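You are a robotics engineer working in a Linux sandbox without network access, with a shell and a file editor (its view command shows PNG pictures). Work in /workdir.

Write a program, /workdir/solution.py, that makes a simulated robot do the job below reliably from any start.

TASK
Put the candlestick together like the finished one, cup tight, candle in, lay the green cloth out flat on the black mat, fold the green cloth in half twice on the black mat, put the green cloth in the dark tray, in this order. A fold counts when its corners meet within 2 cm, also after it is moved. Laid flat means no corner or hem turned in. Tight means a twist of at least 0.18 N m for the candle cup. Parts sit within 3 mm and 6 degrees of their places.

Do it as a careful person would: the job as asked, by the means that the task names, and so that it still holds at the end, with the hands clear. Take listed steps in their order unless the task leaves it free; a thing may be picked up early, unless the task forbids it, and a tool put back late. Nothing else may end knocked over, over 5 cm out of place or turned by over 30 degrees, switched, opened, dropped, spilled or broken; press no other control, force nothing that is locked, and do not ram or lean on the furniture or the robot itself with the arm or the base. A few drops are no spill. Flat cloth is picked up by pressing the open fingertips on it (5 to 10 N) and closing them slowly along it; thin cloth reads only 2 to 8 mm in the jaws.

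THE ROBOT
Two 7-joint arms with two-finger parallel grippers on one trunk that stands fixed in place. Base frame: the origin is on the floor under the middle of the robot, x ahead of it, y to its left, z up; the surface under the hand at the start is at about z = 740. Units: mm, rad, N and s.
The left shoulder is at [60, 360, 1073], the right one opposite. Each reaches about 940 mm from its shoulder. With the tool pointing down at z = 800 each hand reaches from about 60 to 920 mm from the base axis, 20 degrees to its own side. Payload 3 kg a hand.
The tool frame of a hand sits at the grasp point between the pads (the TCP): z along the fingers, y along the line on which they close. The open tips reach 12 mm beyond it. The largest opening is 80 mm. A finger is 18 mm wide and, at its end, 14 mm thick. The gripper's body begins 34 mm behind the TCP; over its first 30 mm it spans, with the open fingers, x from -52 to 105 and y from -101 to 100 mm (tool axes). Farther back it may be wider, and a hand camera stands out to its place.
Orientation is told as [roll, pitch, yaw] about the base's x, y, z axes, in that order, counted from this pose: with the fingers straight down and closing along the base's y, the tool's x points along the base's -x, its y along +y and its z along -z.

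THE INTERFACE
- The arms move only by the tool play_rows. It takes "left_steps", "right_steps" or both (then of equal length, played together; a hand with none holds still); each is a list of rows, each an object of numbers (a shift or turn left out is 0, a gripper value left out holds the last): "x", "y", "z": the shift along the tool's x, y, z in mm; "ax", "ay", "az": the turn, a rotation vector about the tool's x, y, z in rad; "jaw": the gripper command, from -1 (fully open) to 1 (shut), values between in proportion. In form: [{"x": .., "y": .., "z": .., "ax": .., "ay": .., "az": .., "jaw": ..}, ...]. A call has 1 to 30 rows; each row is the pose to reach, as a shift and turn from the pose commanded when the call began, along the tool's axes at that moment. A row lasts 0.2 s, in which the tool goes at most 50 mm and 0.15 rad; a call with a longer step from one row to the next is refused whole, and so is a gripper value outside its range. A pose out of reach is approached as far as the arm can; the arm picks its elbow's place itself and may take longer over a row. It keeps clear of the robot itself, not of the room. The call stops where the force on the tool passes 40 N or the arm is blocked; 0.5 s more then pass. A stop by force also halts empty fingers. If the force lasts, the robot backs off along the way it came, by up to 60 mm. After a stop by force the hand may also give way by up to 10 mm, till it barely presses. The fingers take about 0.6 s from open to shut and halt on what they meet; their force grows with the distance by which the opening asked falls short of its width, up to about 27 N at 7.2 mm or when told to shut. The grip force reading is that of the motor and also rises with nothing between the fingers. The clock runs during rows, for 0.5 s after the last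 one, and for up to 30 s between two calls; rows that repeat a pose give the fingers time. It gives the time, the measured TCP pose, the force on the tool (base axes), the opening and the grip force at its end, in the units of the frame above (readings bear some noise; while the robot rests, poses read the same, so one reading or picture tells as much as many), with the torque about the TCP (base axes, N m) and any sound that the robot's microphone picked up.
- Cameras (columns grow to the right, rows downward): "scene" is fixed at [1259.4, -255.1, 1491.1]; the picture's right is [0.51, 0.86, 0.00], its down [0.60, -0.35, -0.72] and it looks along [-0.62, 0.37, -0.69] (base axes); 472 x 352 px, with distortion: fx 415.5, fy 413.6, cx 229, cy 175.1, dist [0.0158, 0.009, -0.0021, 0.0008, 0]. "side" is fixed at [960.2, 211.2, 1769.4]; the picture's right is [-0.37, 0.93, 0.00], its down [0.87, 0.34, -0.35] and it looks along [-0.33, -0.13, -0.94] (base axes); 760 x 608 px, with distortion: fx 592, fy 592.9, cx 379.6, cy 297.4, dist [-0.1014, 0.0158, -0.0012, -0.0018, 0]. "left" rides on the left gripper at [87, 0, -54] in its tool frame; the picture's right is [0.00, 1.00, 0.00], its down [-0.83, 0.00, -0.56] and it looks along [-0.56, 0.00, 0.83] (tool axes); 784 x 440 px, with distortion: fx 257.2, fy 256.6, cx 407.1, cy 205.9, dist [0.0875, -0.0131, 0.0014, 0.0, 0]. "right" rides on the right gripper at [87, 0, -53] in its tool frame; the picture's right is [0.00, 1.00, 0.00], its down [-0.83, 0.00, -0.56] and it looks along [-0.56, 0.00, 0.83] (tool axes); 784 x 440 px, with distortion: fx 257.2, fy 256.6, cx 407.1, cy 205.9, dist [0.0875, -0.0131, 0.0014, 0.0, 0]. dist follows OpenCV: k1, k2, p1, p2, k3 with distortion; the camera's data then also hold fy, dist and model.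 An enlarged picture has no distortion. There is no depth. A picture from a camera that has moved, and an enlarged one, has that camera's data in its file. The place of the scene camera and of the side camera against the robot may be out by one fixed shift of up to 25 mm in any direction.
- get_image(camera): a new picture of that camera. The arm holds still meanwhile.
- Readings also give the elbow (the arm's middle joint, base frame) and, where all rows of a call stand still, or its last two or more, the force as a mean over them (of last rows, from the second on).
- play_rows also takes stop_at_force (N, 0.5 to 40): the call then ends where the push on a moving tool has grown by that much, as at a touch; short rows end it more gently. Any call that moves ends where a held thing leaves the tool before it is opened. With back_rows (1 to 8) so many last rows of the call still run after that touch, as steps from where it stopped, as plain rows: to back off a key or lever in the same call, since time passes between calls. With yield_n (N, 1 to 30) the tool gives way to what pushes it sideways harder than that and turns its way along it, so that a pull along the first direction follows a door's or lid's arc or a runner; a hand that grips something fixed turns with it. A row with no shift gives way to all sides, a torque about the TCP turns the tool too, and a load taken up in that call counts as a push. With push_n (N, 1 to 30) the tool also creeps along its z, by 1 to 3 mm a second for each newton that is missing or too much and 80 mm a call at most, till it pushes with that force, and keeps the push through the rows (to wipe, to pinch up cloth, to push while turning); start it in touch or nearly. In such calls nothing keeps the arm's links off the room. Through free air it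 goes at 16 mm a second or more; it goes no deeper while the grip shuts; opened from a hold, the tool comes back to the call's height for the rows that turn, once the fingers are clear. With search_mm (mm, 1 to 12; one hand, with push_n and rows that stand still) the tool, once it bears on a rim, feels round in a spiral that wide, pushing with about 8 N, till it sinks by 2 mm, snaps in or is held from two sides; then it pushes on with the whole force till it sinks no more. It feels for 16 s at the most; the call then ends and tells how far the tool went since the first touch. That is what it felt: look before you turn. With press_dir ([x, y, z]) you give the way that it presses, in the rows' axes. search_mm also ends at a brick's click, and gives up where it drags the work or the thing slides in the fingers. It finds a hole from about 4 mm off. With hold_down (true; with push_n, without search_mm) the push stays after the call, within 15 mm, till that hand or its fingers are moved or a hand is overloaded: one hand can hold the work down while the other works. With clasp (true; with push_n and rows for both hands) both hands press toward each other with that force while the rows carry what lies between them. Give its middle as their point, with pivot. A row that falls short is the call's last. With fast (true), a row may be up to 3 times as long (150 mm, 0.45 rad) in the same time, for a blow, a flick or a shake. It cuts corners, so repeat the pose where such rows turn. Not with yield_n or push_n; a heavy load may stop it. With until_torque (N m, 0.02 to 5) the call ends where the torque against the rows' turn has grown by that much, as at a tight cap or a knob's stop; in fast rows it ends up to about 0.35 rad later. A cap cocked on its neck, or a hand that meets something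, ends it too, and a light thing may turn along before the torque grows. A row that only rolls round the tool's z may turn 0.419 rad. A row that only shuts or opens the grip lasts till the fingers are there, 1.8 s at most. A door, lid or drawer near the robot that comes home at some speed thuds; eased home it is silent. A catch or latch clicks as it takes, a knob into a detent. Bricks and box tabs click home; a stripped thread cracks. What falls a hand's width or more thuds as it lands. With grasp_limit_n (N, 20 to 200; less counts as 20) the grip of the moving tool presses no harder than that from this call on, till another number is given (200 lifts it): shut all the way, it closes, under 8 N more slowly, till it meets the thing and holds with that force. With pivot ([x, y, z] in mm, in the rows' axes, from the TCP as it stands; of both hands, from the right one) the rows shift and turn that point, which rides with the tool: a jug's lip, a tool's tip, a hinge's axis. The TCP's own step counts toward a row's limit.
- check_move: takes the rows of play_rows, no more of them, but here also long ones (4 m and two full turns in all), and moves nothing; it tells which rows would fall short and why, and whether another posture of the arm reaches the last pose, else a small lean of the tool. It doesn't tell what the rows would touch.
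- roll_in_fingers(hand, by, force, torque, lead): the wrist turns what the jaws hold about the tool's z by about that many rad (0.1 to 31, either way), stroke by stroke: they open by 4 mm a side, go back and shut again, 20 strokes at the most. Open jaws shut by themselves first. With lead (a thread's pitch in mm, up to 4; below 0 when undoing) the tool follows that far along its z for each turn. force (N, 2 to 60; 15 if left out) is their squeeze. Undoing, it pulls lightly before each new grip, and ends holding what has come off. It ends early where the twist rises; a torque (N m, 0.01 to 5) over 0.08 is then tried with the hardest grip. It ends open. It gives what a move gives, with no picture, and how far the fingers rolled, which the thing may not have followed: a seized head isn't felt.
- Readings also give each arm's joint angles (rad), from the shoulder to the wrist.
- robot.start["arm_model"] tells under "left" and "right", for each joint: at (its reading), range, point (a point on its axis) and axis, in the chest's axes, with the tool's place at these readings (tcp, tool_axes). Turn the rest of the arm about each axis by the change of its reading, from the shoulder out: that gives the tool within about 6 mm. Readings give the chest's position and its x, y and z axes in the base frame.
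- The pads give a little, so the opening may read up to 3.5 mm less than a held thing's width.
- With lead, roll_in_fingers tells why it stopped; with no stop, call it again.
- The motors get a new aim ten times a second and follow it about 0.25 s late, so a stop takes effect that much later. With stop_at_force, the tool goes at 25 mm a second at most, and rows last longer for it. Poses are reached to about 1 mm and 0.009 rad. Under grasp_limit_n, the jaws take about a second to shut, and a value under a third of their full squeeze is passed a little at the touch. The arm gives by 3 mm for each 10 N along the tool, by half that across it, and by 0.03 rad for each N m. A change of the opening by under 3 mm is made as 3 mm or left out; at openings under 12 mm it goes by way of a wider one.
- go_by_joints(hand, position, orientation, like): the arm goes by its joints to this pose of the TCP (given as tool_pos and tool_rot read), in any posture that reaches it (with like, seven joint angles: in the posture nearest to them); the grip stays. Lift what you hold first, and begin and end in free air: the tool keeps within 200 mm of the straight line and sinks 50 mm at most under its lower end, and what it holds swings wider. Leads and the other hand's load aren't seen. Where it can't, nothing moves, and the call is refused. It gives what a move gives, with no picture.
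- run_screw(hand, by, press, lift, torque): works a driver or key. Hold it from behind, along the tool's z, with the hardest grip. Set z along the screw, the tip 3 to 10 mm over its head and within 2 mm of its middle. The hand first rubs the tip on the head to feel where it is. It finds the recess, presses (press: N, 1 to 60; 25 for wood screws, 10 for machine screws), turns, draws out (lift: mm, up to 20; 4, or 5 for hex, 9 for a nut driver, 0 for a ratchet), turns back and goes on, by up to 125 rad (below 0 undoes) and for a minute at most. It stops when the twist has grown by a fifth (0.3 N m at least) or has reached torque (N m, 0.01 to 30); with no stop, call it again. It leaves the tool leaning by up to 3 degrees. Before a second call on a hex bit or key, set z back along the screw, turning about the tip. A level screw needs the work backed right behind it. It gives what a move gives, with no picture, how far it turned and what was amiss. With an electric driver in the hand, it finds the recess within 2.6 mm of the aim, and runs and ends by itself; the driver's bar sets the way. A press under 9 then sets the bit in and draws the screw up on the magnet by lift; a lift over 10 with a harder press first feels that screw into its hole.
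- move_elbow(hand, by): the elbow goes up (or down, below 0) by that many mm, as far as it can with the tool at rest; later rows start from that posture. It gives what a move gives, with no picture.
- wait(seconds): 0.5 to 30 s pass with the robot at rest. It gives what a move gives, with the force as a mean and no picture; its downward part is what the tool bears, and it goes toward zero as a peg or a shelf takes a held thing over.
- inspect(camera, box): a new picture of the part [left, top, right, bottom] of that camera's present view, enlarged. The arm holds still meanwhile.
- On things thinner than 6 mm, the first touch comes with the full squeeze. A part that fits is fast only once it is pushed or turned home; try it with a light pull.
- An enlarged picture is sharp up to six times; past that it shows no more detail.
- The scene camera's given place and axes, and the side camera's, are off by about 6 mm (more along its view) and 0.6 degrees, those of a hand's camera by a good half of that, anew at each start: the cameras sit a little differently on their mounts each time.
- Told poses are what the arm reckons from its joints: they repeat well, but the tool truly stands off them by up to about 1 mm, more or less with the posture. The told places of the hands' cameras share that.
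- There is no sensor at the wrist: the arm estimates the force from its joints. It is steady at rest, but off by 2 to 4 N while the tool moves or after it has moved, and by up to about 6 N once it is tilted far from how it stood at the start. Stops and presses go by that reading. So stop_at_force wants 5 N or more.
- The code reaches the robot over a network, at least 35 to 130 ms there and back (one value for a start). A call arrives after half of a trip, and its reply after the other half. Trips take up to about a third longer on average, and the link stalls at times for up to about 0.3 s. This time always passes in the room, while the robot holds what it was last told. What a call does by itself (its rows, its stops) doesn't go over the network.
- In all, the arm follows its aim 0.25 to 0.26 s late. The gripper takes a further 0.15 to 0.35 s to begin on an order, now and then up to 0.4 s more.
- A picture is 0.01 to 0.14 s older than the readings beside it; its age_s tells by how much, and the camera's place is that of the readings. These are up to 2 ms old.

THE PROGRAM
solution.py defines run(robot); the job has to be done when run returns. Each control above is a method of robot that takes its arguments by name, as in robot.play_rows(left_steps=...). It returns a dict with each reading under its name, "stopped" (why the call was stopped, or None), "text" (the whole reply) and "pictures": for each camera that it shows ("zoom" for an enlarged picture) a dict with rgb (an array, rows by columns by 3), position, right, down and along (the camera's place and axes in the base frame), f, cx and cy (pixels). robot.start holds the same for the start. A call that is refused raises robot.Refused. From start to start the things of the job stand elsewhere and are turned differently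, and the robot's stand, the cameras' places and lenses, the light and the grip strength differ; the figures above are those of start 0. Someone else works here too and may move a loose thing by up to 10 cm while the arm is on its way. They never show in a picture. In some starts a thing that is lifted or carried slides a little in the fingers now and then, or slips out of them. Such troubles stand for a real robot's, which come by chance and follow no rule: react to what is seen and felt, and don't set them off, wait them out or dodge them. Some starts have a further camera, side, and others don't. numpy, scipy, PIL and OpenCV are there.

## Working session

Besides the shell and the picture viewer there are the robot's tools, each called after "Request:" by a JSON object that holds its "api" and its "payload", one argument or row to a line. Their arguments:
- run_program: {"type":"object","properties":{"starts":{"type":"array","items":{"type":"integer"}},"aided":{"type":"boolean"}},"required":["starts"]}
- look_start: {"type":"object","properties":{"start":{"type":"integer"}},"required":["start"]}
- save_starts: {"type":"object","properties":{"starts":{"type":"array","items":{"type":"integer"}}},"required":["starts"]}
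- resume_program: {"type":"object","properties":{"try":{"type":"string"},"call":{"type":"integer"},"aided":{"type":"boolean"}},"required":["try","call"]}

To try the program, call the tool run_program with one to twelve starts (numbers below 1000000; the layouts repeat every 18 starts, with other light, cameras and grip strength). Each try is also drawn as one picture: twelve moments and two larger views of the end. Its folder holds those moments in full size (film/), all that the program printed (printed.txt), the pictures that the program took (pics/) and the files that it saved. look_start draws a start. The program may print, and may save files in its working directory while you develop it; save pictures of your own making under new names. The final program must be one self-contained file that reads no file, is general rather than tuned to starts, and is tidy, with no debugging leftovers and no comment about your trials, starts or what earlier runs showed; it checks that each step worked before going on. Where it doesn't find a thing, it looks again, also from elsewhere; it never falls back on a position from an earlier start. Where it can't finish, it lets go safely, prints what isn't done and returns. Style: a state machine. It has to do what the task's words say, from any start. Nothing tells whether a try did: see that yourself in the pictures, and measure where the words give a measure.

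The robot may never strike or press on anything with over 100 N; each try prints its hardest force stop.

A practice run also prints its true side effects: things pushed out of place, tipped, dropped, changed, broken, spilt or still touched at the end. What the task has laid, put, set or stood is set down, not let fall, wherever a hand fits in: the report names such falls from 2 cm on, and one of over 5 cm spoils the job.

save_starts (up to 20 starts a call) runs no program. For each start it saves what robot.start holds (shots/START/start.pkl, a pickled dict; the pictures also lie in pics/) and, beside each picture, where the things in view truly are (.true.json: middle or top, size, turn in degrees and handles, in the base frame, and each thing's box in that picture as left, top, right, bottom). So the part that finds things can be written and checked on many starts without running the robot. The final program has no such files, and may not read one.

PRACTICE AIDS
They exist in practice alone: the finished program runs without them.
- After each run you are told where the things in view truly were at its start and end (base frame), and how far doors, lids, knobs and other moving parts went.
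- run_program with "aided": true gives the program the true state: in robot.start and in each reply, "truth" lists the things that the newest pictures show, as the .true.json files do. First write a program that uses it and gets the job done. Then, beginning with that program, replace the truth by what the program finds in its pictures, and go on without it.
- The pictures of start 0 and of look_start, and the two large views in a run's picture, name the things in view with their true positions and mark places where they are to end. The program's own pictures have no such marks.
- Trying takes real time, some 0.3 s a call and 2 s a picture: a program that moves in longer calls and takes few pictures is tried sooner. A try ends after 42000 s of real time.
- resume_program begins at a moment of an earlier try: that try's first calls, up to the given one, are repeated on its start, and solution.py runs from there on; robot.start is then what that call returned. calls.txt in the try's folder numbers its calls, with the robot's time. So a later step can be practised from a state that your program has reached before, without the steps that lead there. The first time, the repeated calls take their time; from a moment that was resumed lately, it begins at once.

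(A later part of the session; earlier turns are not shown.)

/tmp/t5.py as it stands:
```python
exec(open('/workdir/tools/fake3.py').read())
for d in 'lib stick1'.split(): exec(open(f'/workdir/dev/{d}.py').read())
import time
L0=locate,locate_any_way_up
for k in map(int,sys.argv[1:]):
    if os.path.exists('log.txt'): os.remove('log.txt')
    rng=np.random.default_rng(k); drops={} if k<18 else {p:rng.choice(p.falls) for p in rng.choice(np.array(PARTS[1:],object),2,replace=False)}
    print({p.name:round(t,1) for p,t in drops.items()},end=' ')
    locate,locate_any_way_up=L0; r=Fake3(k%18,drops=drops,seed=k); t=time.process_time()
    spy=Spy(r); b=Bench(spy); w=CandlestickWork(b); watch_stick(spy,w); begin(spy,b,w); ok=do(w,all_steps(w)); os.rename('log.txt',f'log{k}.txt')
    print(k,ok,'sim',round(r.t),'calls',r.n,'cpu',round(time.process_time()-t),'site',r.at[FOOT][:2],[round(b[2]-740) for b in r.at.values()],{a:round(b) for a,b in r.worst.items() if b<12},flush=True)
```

```bash
kill -- -$(cat /tmp/bash_jobs.1000/af8f20aa0d92/pid); pkill -f t5.py; cat /tmp/o1; cd /tmp/w; ls -la; grep -E "^[<>]|SETB" log*.txt | tail -12 | cut -c1-250;  grep -E "^[<>]|SETB" ../w2/log.txt | tail -12 | cut -c1-250
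```

```text
{'candle': np.float64(1.6), 'collar': np.float64(1.6)} SETBACK the collar slipped out of the fingers
SETBACK there is no free place for the collar
SETBACK there is no free place for the collar
SETBACK there is no free place for the collar
SETBACK there is no free place for the collar
SETBACK there is no free place for the collar
19 False sim 162 calls 98 cpu 299 site [ 605.1 -390. ] [0, 28, 54, 319, 0, 0, 0] {}
{'stem': np.float64(1.6), 'cup': np.float64(1.5)} SETBACK the stem slipped out of the fingers
SETBACK the cup slipped out of the fingers
   reach! right [ 840.8 -257.  1041.4] 2.75 [0. 0.] -2
SETBACK the cup could not be taken upright
SETBACK the cup could not be taken upright
SETBACK the cup could not be taken upright
SETBACK the cup could not be taken upright
20 False sim 628 calls 488 cpu 98 site [ 605.  -390.2] [0, 28, 54, 104, 120, 13, 0] {'table': 9, 'box3': 9, 'drip pan': 11, 'candle': 6}
total 2604
drwxr-xr-x 2 agent agent   4096 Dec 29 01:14 .
drwxrwxrwt 8 root  root    4096 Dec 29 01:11 ..
-rw-r--r-- 1 agent agent  88501 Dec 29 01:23 log.txt
-rw-r--r-- 1 agent agent  54664 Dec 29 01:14 log2.txt
-rw-r--r-- 1 agent agent    127 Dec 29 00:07 o.txt
-rw-r--r-- 1 agent agent 191765 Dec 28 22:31 top_01.png
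-rw-r--r-- 1 agent agent 192037 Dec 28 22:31 top_02.png
-rw-r--r-- 1 agent agent 192082 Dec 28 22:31 top_03.png
-rw-r--r-- 1 agent agent 192016 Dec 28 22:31 top_04.png
-rw-r--r-- 1 agent agent 192047 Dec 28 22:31 top_05.png
-rw-r--r-- 1 agent agent 192083 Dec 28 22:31 top_06.png
-rw-r--r-- 1 agent agent 192136 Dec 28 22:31 top_07.png
-rw-r--r-- 1 agent agent 192124 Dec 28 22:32 top_08.png
-rw-r--r-- 1 agent agent 192137 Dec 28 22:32 top_09.png
-rw-r--r-- 1 agent agent 192128 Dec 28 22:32 top_10.png
-rw-r--r-- 1 agent agent 192141 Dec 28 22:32 top_11.png
-rw-r--r-- 1 agent agent 192126 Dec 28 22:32 top_12.png
-rw-r--r-- 1 agent agent 192151 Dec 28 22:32 top_13.png
log2.txt:> turn_cup 
log2.txt:< turn_cup t=0.0   (False, 20.6, np.float64(900.5)) 
log2.txt:> turn_cup 
log2.txt:< turn_cup t=0.0   (False, 25.46, np.float64(900.5)) 
log2.txt:> turn_cup 
log2.txt:< turn_cup t=0.0   (True, 25.75, np.float64(900.5)) 
log2.txt:> turn_cup 
log2.txt:< turn_cup t=0.0   (True, 26.04, np.float64(900.5)) 
log2.txt:> pick candle
log2.txt:< pick t=0.0 (array([ 755., -270.,  820.]), 2.75, array([0., 0.]), 41.0, 'room', 30.0, 'right', 0.0, 'w', np.float64(20.97990825053804))   
log2.txt:> lower 
log2.txt:< lower t=0.0  146.0  grep: ../w2/log.txt: No such file or directory
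```

```bash
cd /workdir; ls -la . src dev tools; wc -l src/*.py; ps aux | grep python | head
```

```text
.:
total 140
drwxr-xr-x 10 agent agent  4096 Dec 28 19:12 .
drwxr-xr-x 22 root  root   4096 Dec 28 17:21 ..
drwxr-xr-x  2 agent agent  4096 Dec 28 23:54 dev
drwxr-xr-x  2 agent agent  4096 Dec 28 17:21 pics
drwxr-xr-x 80 agent agent  4096 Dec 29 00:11 runs
drwxr-xr-x 20 agent agent  4096 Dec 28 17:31 shots
-rw-r--r--  1 agent agent 97455 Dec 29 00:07 solution.py
drwxr-xr-x  2 agent agent  4096 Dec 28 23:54 src
drwxr-xr-x  3 agent agent  4096 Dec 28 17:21 start0
drwxr-xr-x  2 agent agent  4096 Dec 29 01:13 tools
drwxr-xr-x  2 agent agent  4096 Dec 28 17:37 view

dev:
total 48
drwxr-xr-x  2 agent agent 4096 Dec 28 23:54 .
drwxr-xr-x 10 agent agent 4096 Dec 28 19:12 ..
-rw-r--r--  1 agent agent 6548 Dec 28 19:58 bench1.py
-rw-r--r--  1 agent agent 8626 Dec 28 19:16 cloth1.py
-rw-r--r--  1 agent agent 3036 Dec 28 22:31 cloth2.py
-rw-r--r--  1 agent agent 1765 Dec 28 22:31 dbg.py
-rw-r--r--  1 agent agent 2062 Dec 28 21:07 lib.py
-rw-r--r--  1 agent agent 2891 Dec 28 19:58 pinch1.py
-rw-r--r--  1 agent agent 2464 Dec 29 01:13 stick1.py

src:
total 124
drwxr-xr-x  2 agent agent  4096 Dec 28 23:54 .
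drwxr-xr-x 10 agent agent  4096 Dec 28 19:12 ..
-rw-r--r--  1 agent agent  1401 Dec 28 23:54 00_head.py
-rw-r--r--  1 agent agent 11611 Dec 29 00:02 10_geometry.py
-rw-r--r--  1 agent agent  9073 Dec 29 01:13 20_arms.py
-rw-r--r--  1 agent agent 12758 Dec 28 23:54 30_table.py
-rw-r--r--  1 agent agent  9173 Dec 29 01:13 40_parts.py
-rw-r--r--  1 agent agent 10964 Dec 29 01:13 50_bench.py
-rw-r--r--  1 agent agent 24347 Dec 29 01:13 60_candlestick.py
-rw-r--r--  1 agent agent 23489 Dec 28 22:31 70_cloth.py

tools:
total 84
drwxr-xr-x  2 agent agent 4096 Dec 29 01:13 .
drwxr-xr-x 10 agent agent 4096 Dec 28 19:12 ..
-rw-r--r--  1 agent agent  298 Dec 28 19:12 build.py
-rw-r--r--  1 agent agent 1195 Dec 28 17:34 cam.py
-rw-r--r--  1 agent agent 2251 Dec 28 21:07 fake.py
-rw-r--r--  1 agent agent 5227 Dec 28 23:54 fake2.py
-rw-r--r--  1 agent agent 4780 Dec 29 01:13 fake3.py
-rw-r--r--  1 agent agent  701 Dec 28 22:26 grasps.py
-rw-r--r--  1 agent agent 1661 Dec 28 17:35 head0.py
-rw-r--r--  1 agent agent 4196 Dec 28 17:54 head1.py
-rw-r--r--  1 agent agent 1351 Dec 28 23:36 hems.py
-rw-r--r--  1 agent agent  572 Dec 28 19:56 lg.py
-rw-r--r--  1 agent agent  817 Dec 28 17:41 mont.py
-rw-r--r--  1 agent agent 2836 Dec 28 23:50 off.py
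-rw-r--r--  1 agent agent  485 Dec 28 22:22 pick.py
-rw-r--r--  1 agent agent  921 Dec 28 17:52 reach.py
-rw-r--r--  1 agent agent  478 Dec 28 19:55 tops.py
-rw-r--r--  1 agent agent  674 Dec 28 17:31 truth.py
    38 src/00_head.py
   283 src/10_geometry.py
   187 src/20_arms.py
   260 src/30_table.py
   188 src/40_parts.py
   207 src/50_bench.py
   448 src/60_candlestick.py
   408 src/70_cloth.py
  2019 total
agent     6851  0.0  0.0   4320  2652 ?        S    01:24   0:00 grep python
```

```bash
cd /workdir; cat src/00_head.py src/10_geometry.py src/20_arms.py
```

```text
"""Put a candlestick together, then spread, fold and put away a cloth.

Lengths are in mm, angles in rad, all in the robot's base frame.  The file holds, in this order: poses and
cameras, the arms, seeing the table, keeping clear of things, the candlestick, the cloth, and the state machine.
"""
import dataclasses
import functools
import itertools
import math
from dataclasses import dataclass

import cv2
import numpy as np
from scipy import ndimage
from scipy.optimize import least_squares, linear_sum_assignment
from scipy.spatial import ConvexHull, KDTree
from scipy.spatial.transform import Rotation
from scipy.stats import siegelslopes

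HANDS = ("left", "right")
SHOULDER = {"left": np.array([60.0, 360.0, 1073.0]), "right": np.array([60.0, -360.0, 1073.0])}
YAW_RANGE = {"left": (-3.35, 1.80), "right": (-1.80, 3.35)}  # about the way from the shoulder to the hand
ARM_SPAN = 719.0  # shoulder to wrist, stretched out
UPPER_ARM, FOREARM = 327.0, 393.0
WRIST_BACK, WRIST_ASIDE = 207.0, 88.0  # the wrist joint, from the TCP
TIP = 12.0  # the fingertips reach this far beyond the TCP
TABLE_GUESS = 740.0
MAT_THICKNESS = 2.0
TRAY_RIM, TRAY_FLOOR = 25.0, 5.0
CLOTH_SIDE, STRIPE_PITCH, STRIPE_WIDTH = 292.0, 48.7, 9.5
UP = np.array([0.0, 0.0, 1.0])
FINGERS_DOWN = np.diag([-1.0, 1.0, -1.0])


class Setback(Exception):
    """A step did not work; the state machine looks again and tries anew."""


# ---------------------------------------------------------------------------------------------------------------
# Poses and cameras
# ---------------------------------------------------------------------------------------------------------------

def norm(v):
    return float(np.linalg.norm(v))


def unit(v):
    return np.asarray(v, float) / max(norm(v), 1e-9)


def way(angle):
    return np.array([math.cos(angle), math.sin(angle)])


def angle_of(v):
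    return math.atan2(v[1], v[0])


def wrap(angle, period=2 * math.pi):
    return (angle + period / 2) % period - period / 2


def left_of(v):
    return np.array([-v[1], v[0]])


def at(xy, z):
    """Points of the plane, put at a height."""
    xy = np.asarray(xy, float)[..., :2]
    return np.concatenate([xy, np.broadcast_to(np.asarray(z, float)[..., None], xy.shape[:-1] + (1,))], -1)


def lean_turn(lean):
    return Rotation.from_rotvec([lean[1], -lean[0], 0.0]).as_matrix()


class Pose:
    """A tool pose: the TCP, the yaw (not wrapped) and the lean, a level vector toward which the fingers point."""

    def __init__(self, point, yaw=0.0, lean=(0.0, 0.0)):
        self.point = np.array(point, float)
        self.yaw = float(yaw)
        self.lean = np.array(lean, float)
        self.axes = lean_turn(self.lean) @ Rotation.from_euler("z", self.yaw).as_matrix() @ FINGERS_DOWN

    @classmethod
    def from_axes(cls, point, axes, yaw_near):
        lean = unit(axes[:2, 2]) * math.atan2(norm(axes[:2, 2]), -axes[2, 2])
        upright = lean_turn(lean).T @ axes @ FINGERS_DOWN
        return cls(point, yaw_near + wrap(angle_of(upright[:2, 0]) - yaw_near), lean)

    def to(self, point):
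        return Pose(point, self.yaw, self.lean)

    def moved(self, shift):
        return self.to(self.point + shift)

    def at_height(self, z):
        return self.to(at(self.point, z))

    def turned(self, angle):
        return Pose(self.point, self.yaw + angle, self.lean)

    def swung(self, angle):
        """Turned about the vertical, lean and all."""
        return Pose(self.point, self.yaw + angle, norm(self.lean) * way(angle_of(self.lean) + angle))

    def blend(self, other, share):
        pairs = ((self.point, other.point), (self.yaw, other.yaw), (self.lean, other.lean))
        return Pose(*(a + share * (b - a) for a, b in pairs))

    def angle_to(self, other):
        return abs(other.yaw - self.yaw) + norm(other.lean - self.lean)

    def place(self, points):
        """Tool coordinates to base coordinates."""
        return self.point + np.asarray(points) @ self.axes.T


def heading(hand, point):
    return angle_of(np.asarray(point)[:2] - SHOULDER[hand][:2])


def wrist_of(hand, pose):
    along = pose.axes[:, 2]
    back = pose.point - WRIST_BACK * along
    home = SHOULDER[hand] - back
    return back + WRIST_ASIDE * unit(home - (home @ along) * along)


def reach_left(hand, pose):
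    """How much farther the arm could stretch in this pose."""
    return ARM_SPAN - norm(wrist_of(hand, pose) - SHOULDER[hand])


def yaw_allowed(hand, pose):
    low, high = YAW_RANGE[hand]
    return low <= pose.yaw - heading(hand, pose.point) <= high


def within_reach(hand, point, yaw, spare=8.0, most=0.7):
    """The pose at this point that leans outward no more than the reach demands, or None."""
    for tilt in np.arange(0.0, most + 1e-6, 0.025):
        pose = Pose(point, yaw, tilt * way(heading(hand, point)))
        if reach_left(hand, pose) >= spare:
            return pose
    return None


class View:
    """A picture with the camera that took it."""

    def __init__(self, picture, camera):
        self.camera = camera
        self.rgb = np.ascontiguousarray(picture["rgb"], np.uint8)
        self.told_position = np.array(picture["position"], float)
        told = np.array([picture["right"], picture["down"], picture["along"]], float).T
        self.told_axes = Rotation.from_matrix(told).as_matrix()
        self.focal = np.array([picture["f"], picture.get("fy", picture["f"])], float)
        self.middle = np.array([picture["cx"], picture["cy"]], float)
        self.dist = np.array(picture.get("dist", np.zeros(5)), float)
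        self.size = np.array(self.rgb.shape[1::-1])
        self.hidden = np.zeros(self.rgb.shape[:2], np.uint8)
        self.correct(np.zeros(6))

    def hsv(self):
        """Hue (degrees, red in the middle of -60 to 300), saturation and value of each pixel."""
        smooth = cv2.GaussianBlur(self.rgb.astype(np.float32) / 255, (0, 0), 0.8)
        hue, saturation, value = cv2.split(cv2.cvtColor(smooth, cv2.COLOR_RGB2HSV))
        return (hue + 60) % 360 - 60, saturation, value

    def tint(self):
        """Green over red, blue over green and the green itself, each as a share of the table top's."""
        red, green, blue = cv2.split(cv2.GaussianBlur(self.rgb.astype(np.float32), (0, 0), 0.7) + 2.0)
        maps = green / red, blue / green, green
        wood = (np.abs(maps[0] - 0.86) < 0.1) & (np.abs(maps[1] - 0.76) < 0.14) & (red > 60)
        usual = [np.median(values[wood]) for values in maps] if wood.mean() > 0.05 else (0.86, 0.76, 120.0)
        return tuple(values / level for values, level in zip(maps, usual))

    def paint(self, mask, points, value=1):
        """Draw a convex solid into a mask of this picture."""
        pixels = self.project(points)
        pixels = pixels[pixels[:, 0] > -1e4]
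        if len(pixels) > 2:
            cv2.fillConvexPoly(mask, cv2.convexHull(np.round(pixels * 16).astype(np.int32)), value, shift=4)
        return mask

    def correct(self, error):
        """Allow for the camera's seat on its mount: a shift and a turn, in the camera's axes."""
        self.position = self.told_position + self.told_axes @ error[:3]
        self.axes = self.told_axes @ Rotation.from_rotvec(error[3:]).as_matrix()
        return self

    def project(self, points):
        """Pixels of points; those behind or far beside the camera land outside the picture."""
        local = (np.asarray(points, float) - self.position) @ self.axes
        depth = np.maximum(local[..., 2], 1e-3)
        x, y = local[..., 0] / depth, local[..., 1] / depth
        r2 = x * x + y * y
        k1, k2, p1, p2, k3 = self.dist
        gain = 1 + r2 * (k1 + r2 * (k2 + r2 * k3))
        bent = np.stack([x * gain + 2 * p1 * x * y + p2 * (r2 + 2 * x * x),
                         y * gain + p1 * (r2 + 2 * y * y) + 2 * p2 * x * y], -1)
        return np.where((r2 < 4.0)[..., None], bent * self.focal + self.middle, -1e4)

    def sees(self, points, border=2.0):
        """Which points lie in the picture and not behind a hand."""
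        pixels = self.project(points)
        inside = np.all((pixels >= border) & (pixels <= self.size - 1 - border), -1)
        index = np.clip(pixels, 0, self.size - 1).astype(int)
        return inside & (self.hidden[index[..., 1], index[..., 0]] == 0)

    def on_plane(self, pixels, z):
        """Where the rays through these pixels meet the level plane at z."""
        flat = (np.asarray(pixels, float).reshape(-1, 1, 2) - self.middle) / self.focal
        flat = cv2.undistortPoints(flat, np.eye(3), self.dist).reshape(-1, 2)
        rays = at(flat, 1.0) @ self.axes.T
        return self.position + rays * ((z - self.position[2]) / np.minimum(rays[:, 2], -1e-3))[:, None]

    def sample(self, points, image=None):
        """The picture's values (or those of a map made from it) at a 2-D array of points."""
        pixels = self.project(points).astype(np.float32)
        image = self.rgb if image is None else np.asarray(image, np.float32)
        return cv2.remap(image, pixels[..., 0], pixels[..., 1], cv2.INTER_LINEAR)


class Grid:
    """A patch of the table as an array: rows along x, columns along y."""

    def __init__(self, low, high, cell):
        self.low, self.cell = np.array(low, float), cell
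        steps = [np.arange(a, b, cell) for a, b in zip(low, high)]
        self.xy = np.stack(np.meshgrid(*steps, indexing="ij"), -1)
        self.shape = self.xy.shape[:2]

    def lookup(self, array, points, outside=0):
        index = np.round((np.asarray(points)[..., :2] - self.low) / self.cell).astype(int)
        inside = np.all((index >= 0) & (index < self.shape), -1)
        index = np.clip(index, 0, np.array(self.shape) - 1)
        return np.where(inside, array[index[..., 0], index[..., 1]], outside)

    def outline(self, mask):
        """The points round the largest patch of a mask, anticlockwise from above."""
        contours, _ = cv2.findContours(mask.astype(np.uint8), cv2.RETR_EXTERNAL, cv2.CHAIN_APPROX_NONE)
        contour = max(contours, key=cv2.contourArea)[:, 0, ::-1].astype(np.float32)
        turning = 1 if cv2.contourArea(contour, oriented=True) > 0 else -1
        return self.low + contour[::turning].astype(float) * self.cell


@dataclass
class Rectangle:
    """A level rectangle whose first axis is the one nearest to the base's x."""
    centre: np.ndarray
    size: np.ndarray
    yaw: float

    @classmethod
    def around(cls, points):
        centre, size, degrees = cv2.minAreaRect(np.asarray(points, np.float32))
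        yaw = wrap(math.radians(degrees), math.pi / 2)
        swapped = abs(wrap(math.radians(degrees) - yaw, math.pi)) > 1.0
        return cls(np.array(centre), np.array(size[::-1] if swapped else size), yaw)

    @property
    def axes(self):
        return np.array([way(self.yaw), left_of(way(self.yaw))])

    def place(self, local):
        return self.centre + np.asarray(local, float) @ self.axes

    def local(self, points):
        return (np.asarray(points, float)[..., :2] - self.centre) @ self.axes.T

    def corners(self):
        """Near right, far right, far left, near left."""
        return self.place(np.array([[-1, -1], [1, -1], [1, 1], [-1, 1]]) * self.size / 2)

    def outside(self, points):
        """How far points lie outside (below 0: inside)."""
        return np.max(np.abs(self.local(points)) - self.size / 2, -1)


def box_corners(x, y, z):
    return np.array(list(itertools.product(x, y, z)), float)


def hand_solids(opening):
    """A hand as convex solids, each given by its corners in the tool frame; the fingers come first."""
    half = opening / 2
    finger = np.r_[box_corners((-10, 10), (half, half + 14), (-8, TIP)),
                   box_corners((-11, 11), (half + 4, half + 29), (-34, -24))]
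    ring = np.array([way(angle) for angle in np.linspace(0, 2 * math.pi, 10, endpoint=False)])
    return [finger, finger * [1, -1, 1],
            box_corners((-22, 22), (-101, 101), (-100, -34)),
            box_corners((-52, -22), (-16, 16), (-78, -43)),
            box_corners((72, 105), (-15, 15), (-78, -44)),
            box_corners((22, 80), (-8, 8), (-100, -72)),
            box_corners((-25, 25), (0, 92), (-145, -110)),
            np.r_[at(46 * ring, -100), at(55 * ring, -210)]]


@functools.cache
def hand_skin(opening):
    """Points all over each solid of a hand."""
    return [filled(corners, 9.0) for corners in hand_solids(opening)]


def filled(corners, spacing):
    """Points all over a convex solid."""
    hull = ConvexHull(corners)
    points = [corners]
    for a, b, c in corners[hull.simplices]:
        count = math.ceil(max(norm(b - a), norm(c - a), norm(c - b)) / spacing)
        shares = np.array([(i, j) for i in range(count + 1) for j in range(count + 1 - i)]) / count
        points.append(a + shares @ np.array([b - a, c - a]))
    points = np.concatenate(points)
    return points[np.unique(np.round(points / (0.7 * spacing)), axis=0, return_index=True)[1]]


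# ---------------------------------------------------------------------------------------------------------------
# The arms
# ---------------------------------------------------------------------------------------------------------------

class Arms:
    """Moves the hands through poses given in the base frame, and takes pictures."""

    ROWS_PER_CALL = 30
    TURN_PER_ROW = 0.135
    ROLL_PER_ROW = 0.38

    def __init__(self, robot):
        self.robot = robot
        self.reading = robot.start
        self.fell_short = False
        self.camera_error = {hand: np.zeros(6) for hand in HANDS}
        self.aim = {hand: self.pose(hand) for hand in HANDS}

    def pose(self, hand):
        """The measured pose; the last joint tells how far the wrist is wound up."""
        point = self.reading[hand + "_tool_pos"]
        axes = Rotation.from_euler("xyz", self.reading[hand + "_tool_rot"]).as_matrix() @ FINGERS_DOWN
        wound = self.reading[hand + "_joint angles"][6]
        return Pose.from_axes(point, axes, heading(hand, point) + (wound if hand == "left" else -wound))

    def width(self, hand):
        return self.reading[hand + "_width"]

    def force(self, hand):
        return np.array(self.reading[hand + "_ft_force"], float)

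    def twist(self, hand):
        return self.reading[hand + "_torque"][2]

    def row(self, hand, pose, width):
        start = self.aim[hand]
        shift = start.axes.T @ (pose.point - start.point)
        turn = Rotation.from_matrix(start.axes.T @ pose.axes).as_rotvec()
        if norm(pose.lean - start.lean) < 1e-9:
            turn = np.array([0.0, 0.0, start.yaw - pose.yaw])
        elif abs(pose.yaw - start.yaw) > math.pi:
            turn *= 1 - 2 * math.pi / norm(turn)
        row = dict(zip(("x", "y", "z", "ax", "ay", "az"), map(float, np.r_[shift, turn])))
        if width is not None:
            row["jaw"] = float(np.clip(1 - width / 40, -1, 1))
        return row

    def play(self, poses, widths=None, **options):
        """One call: for each hand a list of poses, one to a row, and maybe one of openings.  Tells why it stopped."""
        steps = {hand + "_steps": [self.row(hand, pose, widths[hand][i] if widths else None)
                                   for i, pose in enumerate(rows)] for hand, rows in poses.items()}
        before = dict(self.aim)
        self.reading = self.robot.play_rows(**steps, **options)
        stopped = self.reading["stopped"]
        self.fell_short = "out of reach" in self.reading["text"]
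        for hand, rows in poses.items():
            self.track_aim(hand, [before[hand]] + rows, stopped, "push_n" in options)
        return stopped

    def track_aim(self, hand, rows, stopped, pushed):
        """Rows count from the commanded pose, which is not told: follow it from the rows and the readings."""
        if stopped:
            self.aim[hand] = self.pose(hand)
            return
        self.aim[hand] = rows[-1]
        measured = self.pose(hand)
        astray = norm(measured.point - rows[-1].point) > 4.0 or rows[-1].angle_to(measured) > 0.05
        if pushed or self.fell_short:
            self.aim[hand] = measured
        elif norm(self.force(hand)) < 7.0:
            self.aim[hand] = rows[-1].blend(measured, 0.6 if astray else 0.25)

    def follow(self, paths, step=40.0, width=None, rest=0, **options):
        """Go through waypoints, both hands in step.  Tells why it stopped, or None."""
        rows = {hand: [] for hand in paths}
        here = {hand: self.aim[hand] for hand in paths}
        for leg in zip(*paths.values()):
            goals = dict(zip(paths, leg))
            count = max(self.rows_needed(here[hand], goals[hand], step) for hand in paths)
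            for hand in paths:
                rows[hand] += [here[hand].blend(goals[hand], (i + 1) / count) for i in range(count)]
            here = goals
        rows = {hand: poses + poses[-1:] * rest for hand, poses in rows.items()}
        total = len(next(iter(rows.values())))
        first = 0
        while first < total:
            last = self.end_of_call(rows, first, total)
            part = {hand: poses[first:last] for hand, poses in rows.items()}
            widths = None if width is None else {hand: [width] * (last - first) for hand in paths}
            if any(self.rows_needed(self.aim[hand], part[hand][0], 46.0, 0.148) > 1 for hand in paths):
                stopped = self.follow({hand: part[hand][:1] for hand in paths}, min(step, 30.0), width, **options)
                last = first + 1
            else:
                stopped = self.play(part, widths, **options)
            if stopped:
                return stopped
            first = last
        return None

    def rows_needed(self, start, goal, step, turn=TURN_PER_ROW):
        only_rolls = norm(goal.point - start.point) < 1e-6 and norm(goal.lean - start.lean) < 1e-9
        turns = start.angle_to(goal) / (self.ROLL_PER_ROW + 1e-6 if only_rolls else turn)
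        return max(1, math.ceil(max(norm(goal.point - start.point) / step, turns) - 1e-6))

    def end_of_call(self, rows, first, total):
        """A call takes 30 rows and well under half a turn."""
        last = first + 1
        while last < min(total, first + self.ROWS_PER_CALL) and all(
                self.aim[hand].angle_to(poses[last]) < 2.9 for hand, poses in rows.items()):
            last += 1
        return last

    def can_follow(self, paths):
        """Whether the robot reckons that it can go through these waypoints."""
        rows = {hand: [] for hand in paths}
        here = {hand: self.aim[hand] for hand in paths}
        for leg in zip(*paths.values()):
            goals = dict(zip(paths, leg))
            count = max(self.rows_needed(here[hand], goals[hand], 600.0, 1.2) for hand in paths)
            for hand in paths:
                rows[hand] += [self.row(hand, here[hand].blend(goals[hand], (i + 1) / count), None)
                               for i in range(count)]
            here = goals
        try:
            reply = self.robot.check_move(**{hand + "_steps": steps for hand, steps in rows.items()})
        except self.robot.Refused:
            return False
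        return "would fall short" not in reply["text"]

    def move(self, hand, *poses, **options):
        return self.follow({hand: poses}, **options)

    def roll(self, hand, angle, per_row=ROLL_PER_ROW, **options):
        """Turn a hand about its own axis, in one call."""
        count = max(1, math.ceil(abs(angle) / per_row))
        return self.play({hand: [self.aim[hand].turned(angle * (k + 1) / count) for k in range(count)]}, **options)

    def centre(self, hand, offset, xy):
        """Bring a point that rides with the tool over a place, going by the readings."""
        for _ in range(3):
            miss = xy - self.pose(hand).place(offset)[:2]
            if norm(miss) > 0.45:
                self.move(hand, self.aim[hand].moved(at(0.85 * miss, 0.0)))

    def jaws(self, width, *hands, **options):
        """Open or shut the jaws; a call that ends early, as when soft things give, is repeated."""
        for _ in range(4):
            if not self.play({hand: [self.aim[hand]] for hand in hands}, {hand: [width] for hand in hands}, **options):
                return

    def wait(self, seconds):
        self.reading = self.robot.wait(seconds=seconds)

    def view(self, picture, camera):
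        view = View(picture, camera).correct(self.camera_error[camera])
        for hand in HANDS:
            solids = hand_skin(4 * round(self.width(hand) / 4))
            for points in solids[:3] if hand == camera else solids:
                view.paint(view.hidden, self.pose(hand).place(points))
        margin = 2 * int(view.focal[0] / 60) + 1
        view.hidden = cv2.dilate(view.hidden, np.ones((margin, margin), np.uint8))
        return view

    def look(self, camera):
        return self.view(self.robot.get_image(camera=camera)["pictures"][camera], camera)

    def lens(self, hand):
        """The hand's camera as it stands now, without a new picture."""
        start = self.robot.start
        view = View(start["pictures"][hand], hand)
        axes = Rotation.from_euler("xyz", start[hand + "_tool_rot"]).as_matrix() @ FINGERS_DOWN
        pose = self.pose(hand)
        view.told_position = pose.place(axes.T @ (view.told_position - start[hand + "_tool_pos"]))
        view.told_axes = pose.axes @ axes.T @ view.told_axes
        return view.correct(self.camera_error[hand])

    def zoom(self, hand, points):
        """An enlarged picture from the hand's camera that takes in these points."""
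        lens = self.lens(hand)
        pixels = np.clip(lens.project(points).reshape(-1, 2), 0, lens.size)
        low, high = pixels.min(0), pixels.max(0)
        size = lens.size * np.clip(np.max((high - low) / lens.size), 1 / 6, 0.95)
        corner = np.clip((low + high - size) / 2, 0, lens.size - size)
        box = [int(v) for v in np.r_[corner, corner + size]]
        return self.view(self.robot.inspect(camera=hand, box=box)["pictures"]["zoom"], hand)
```

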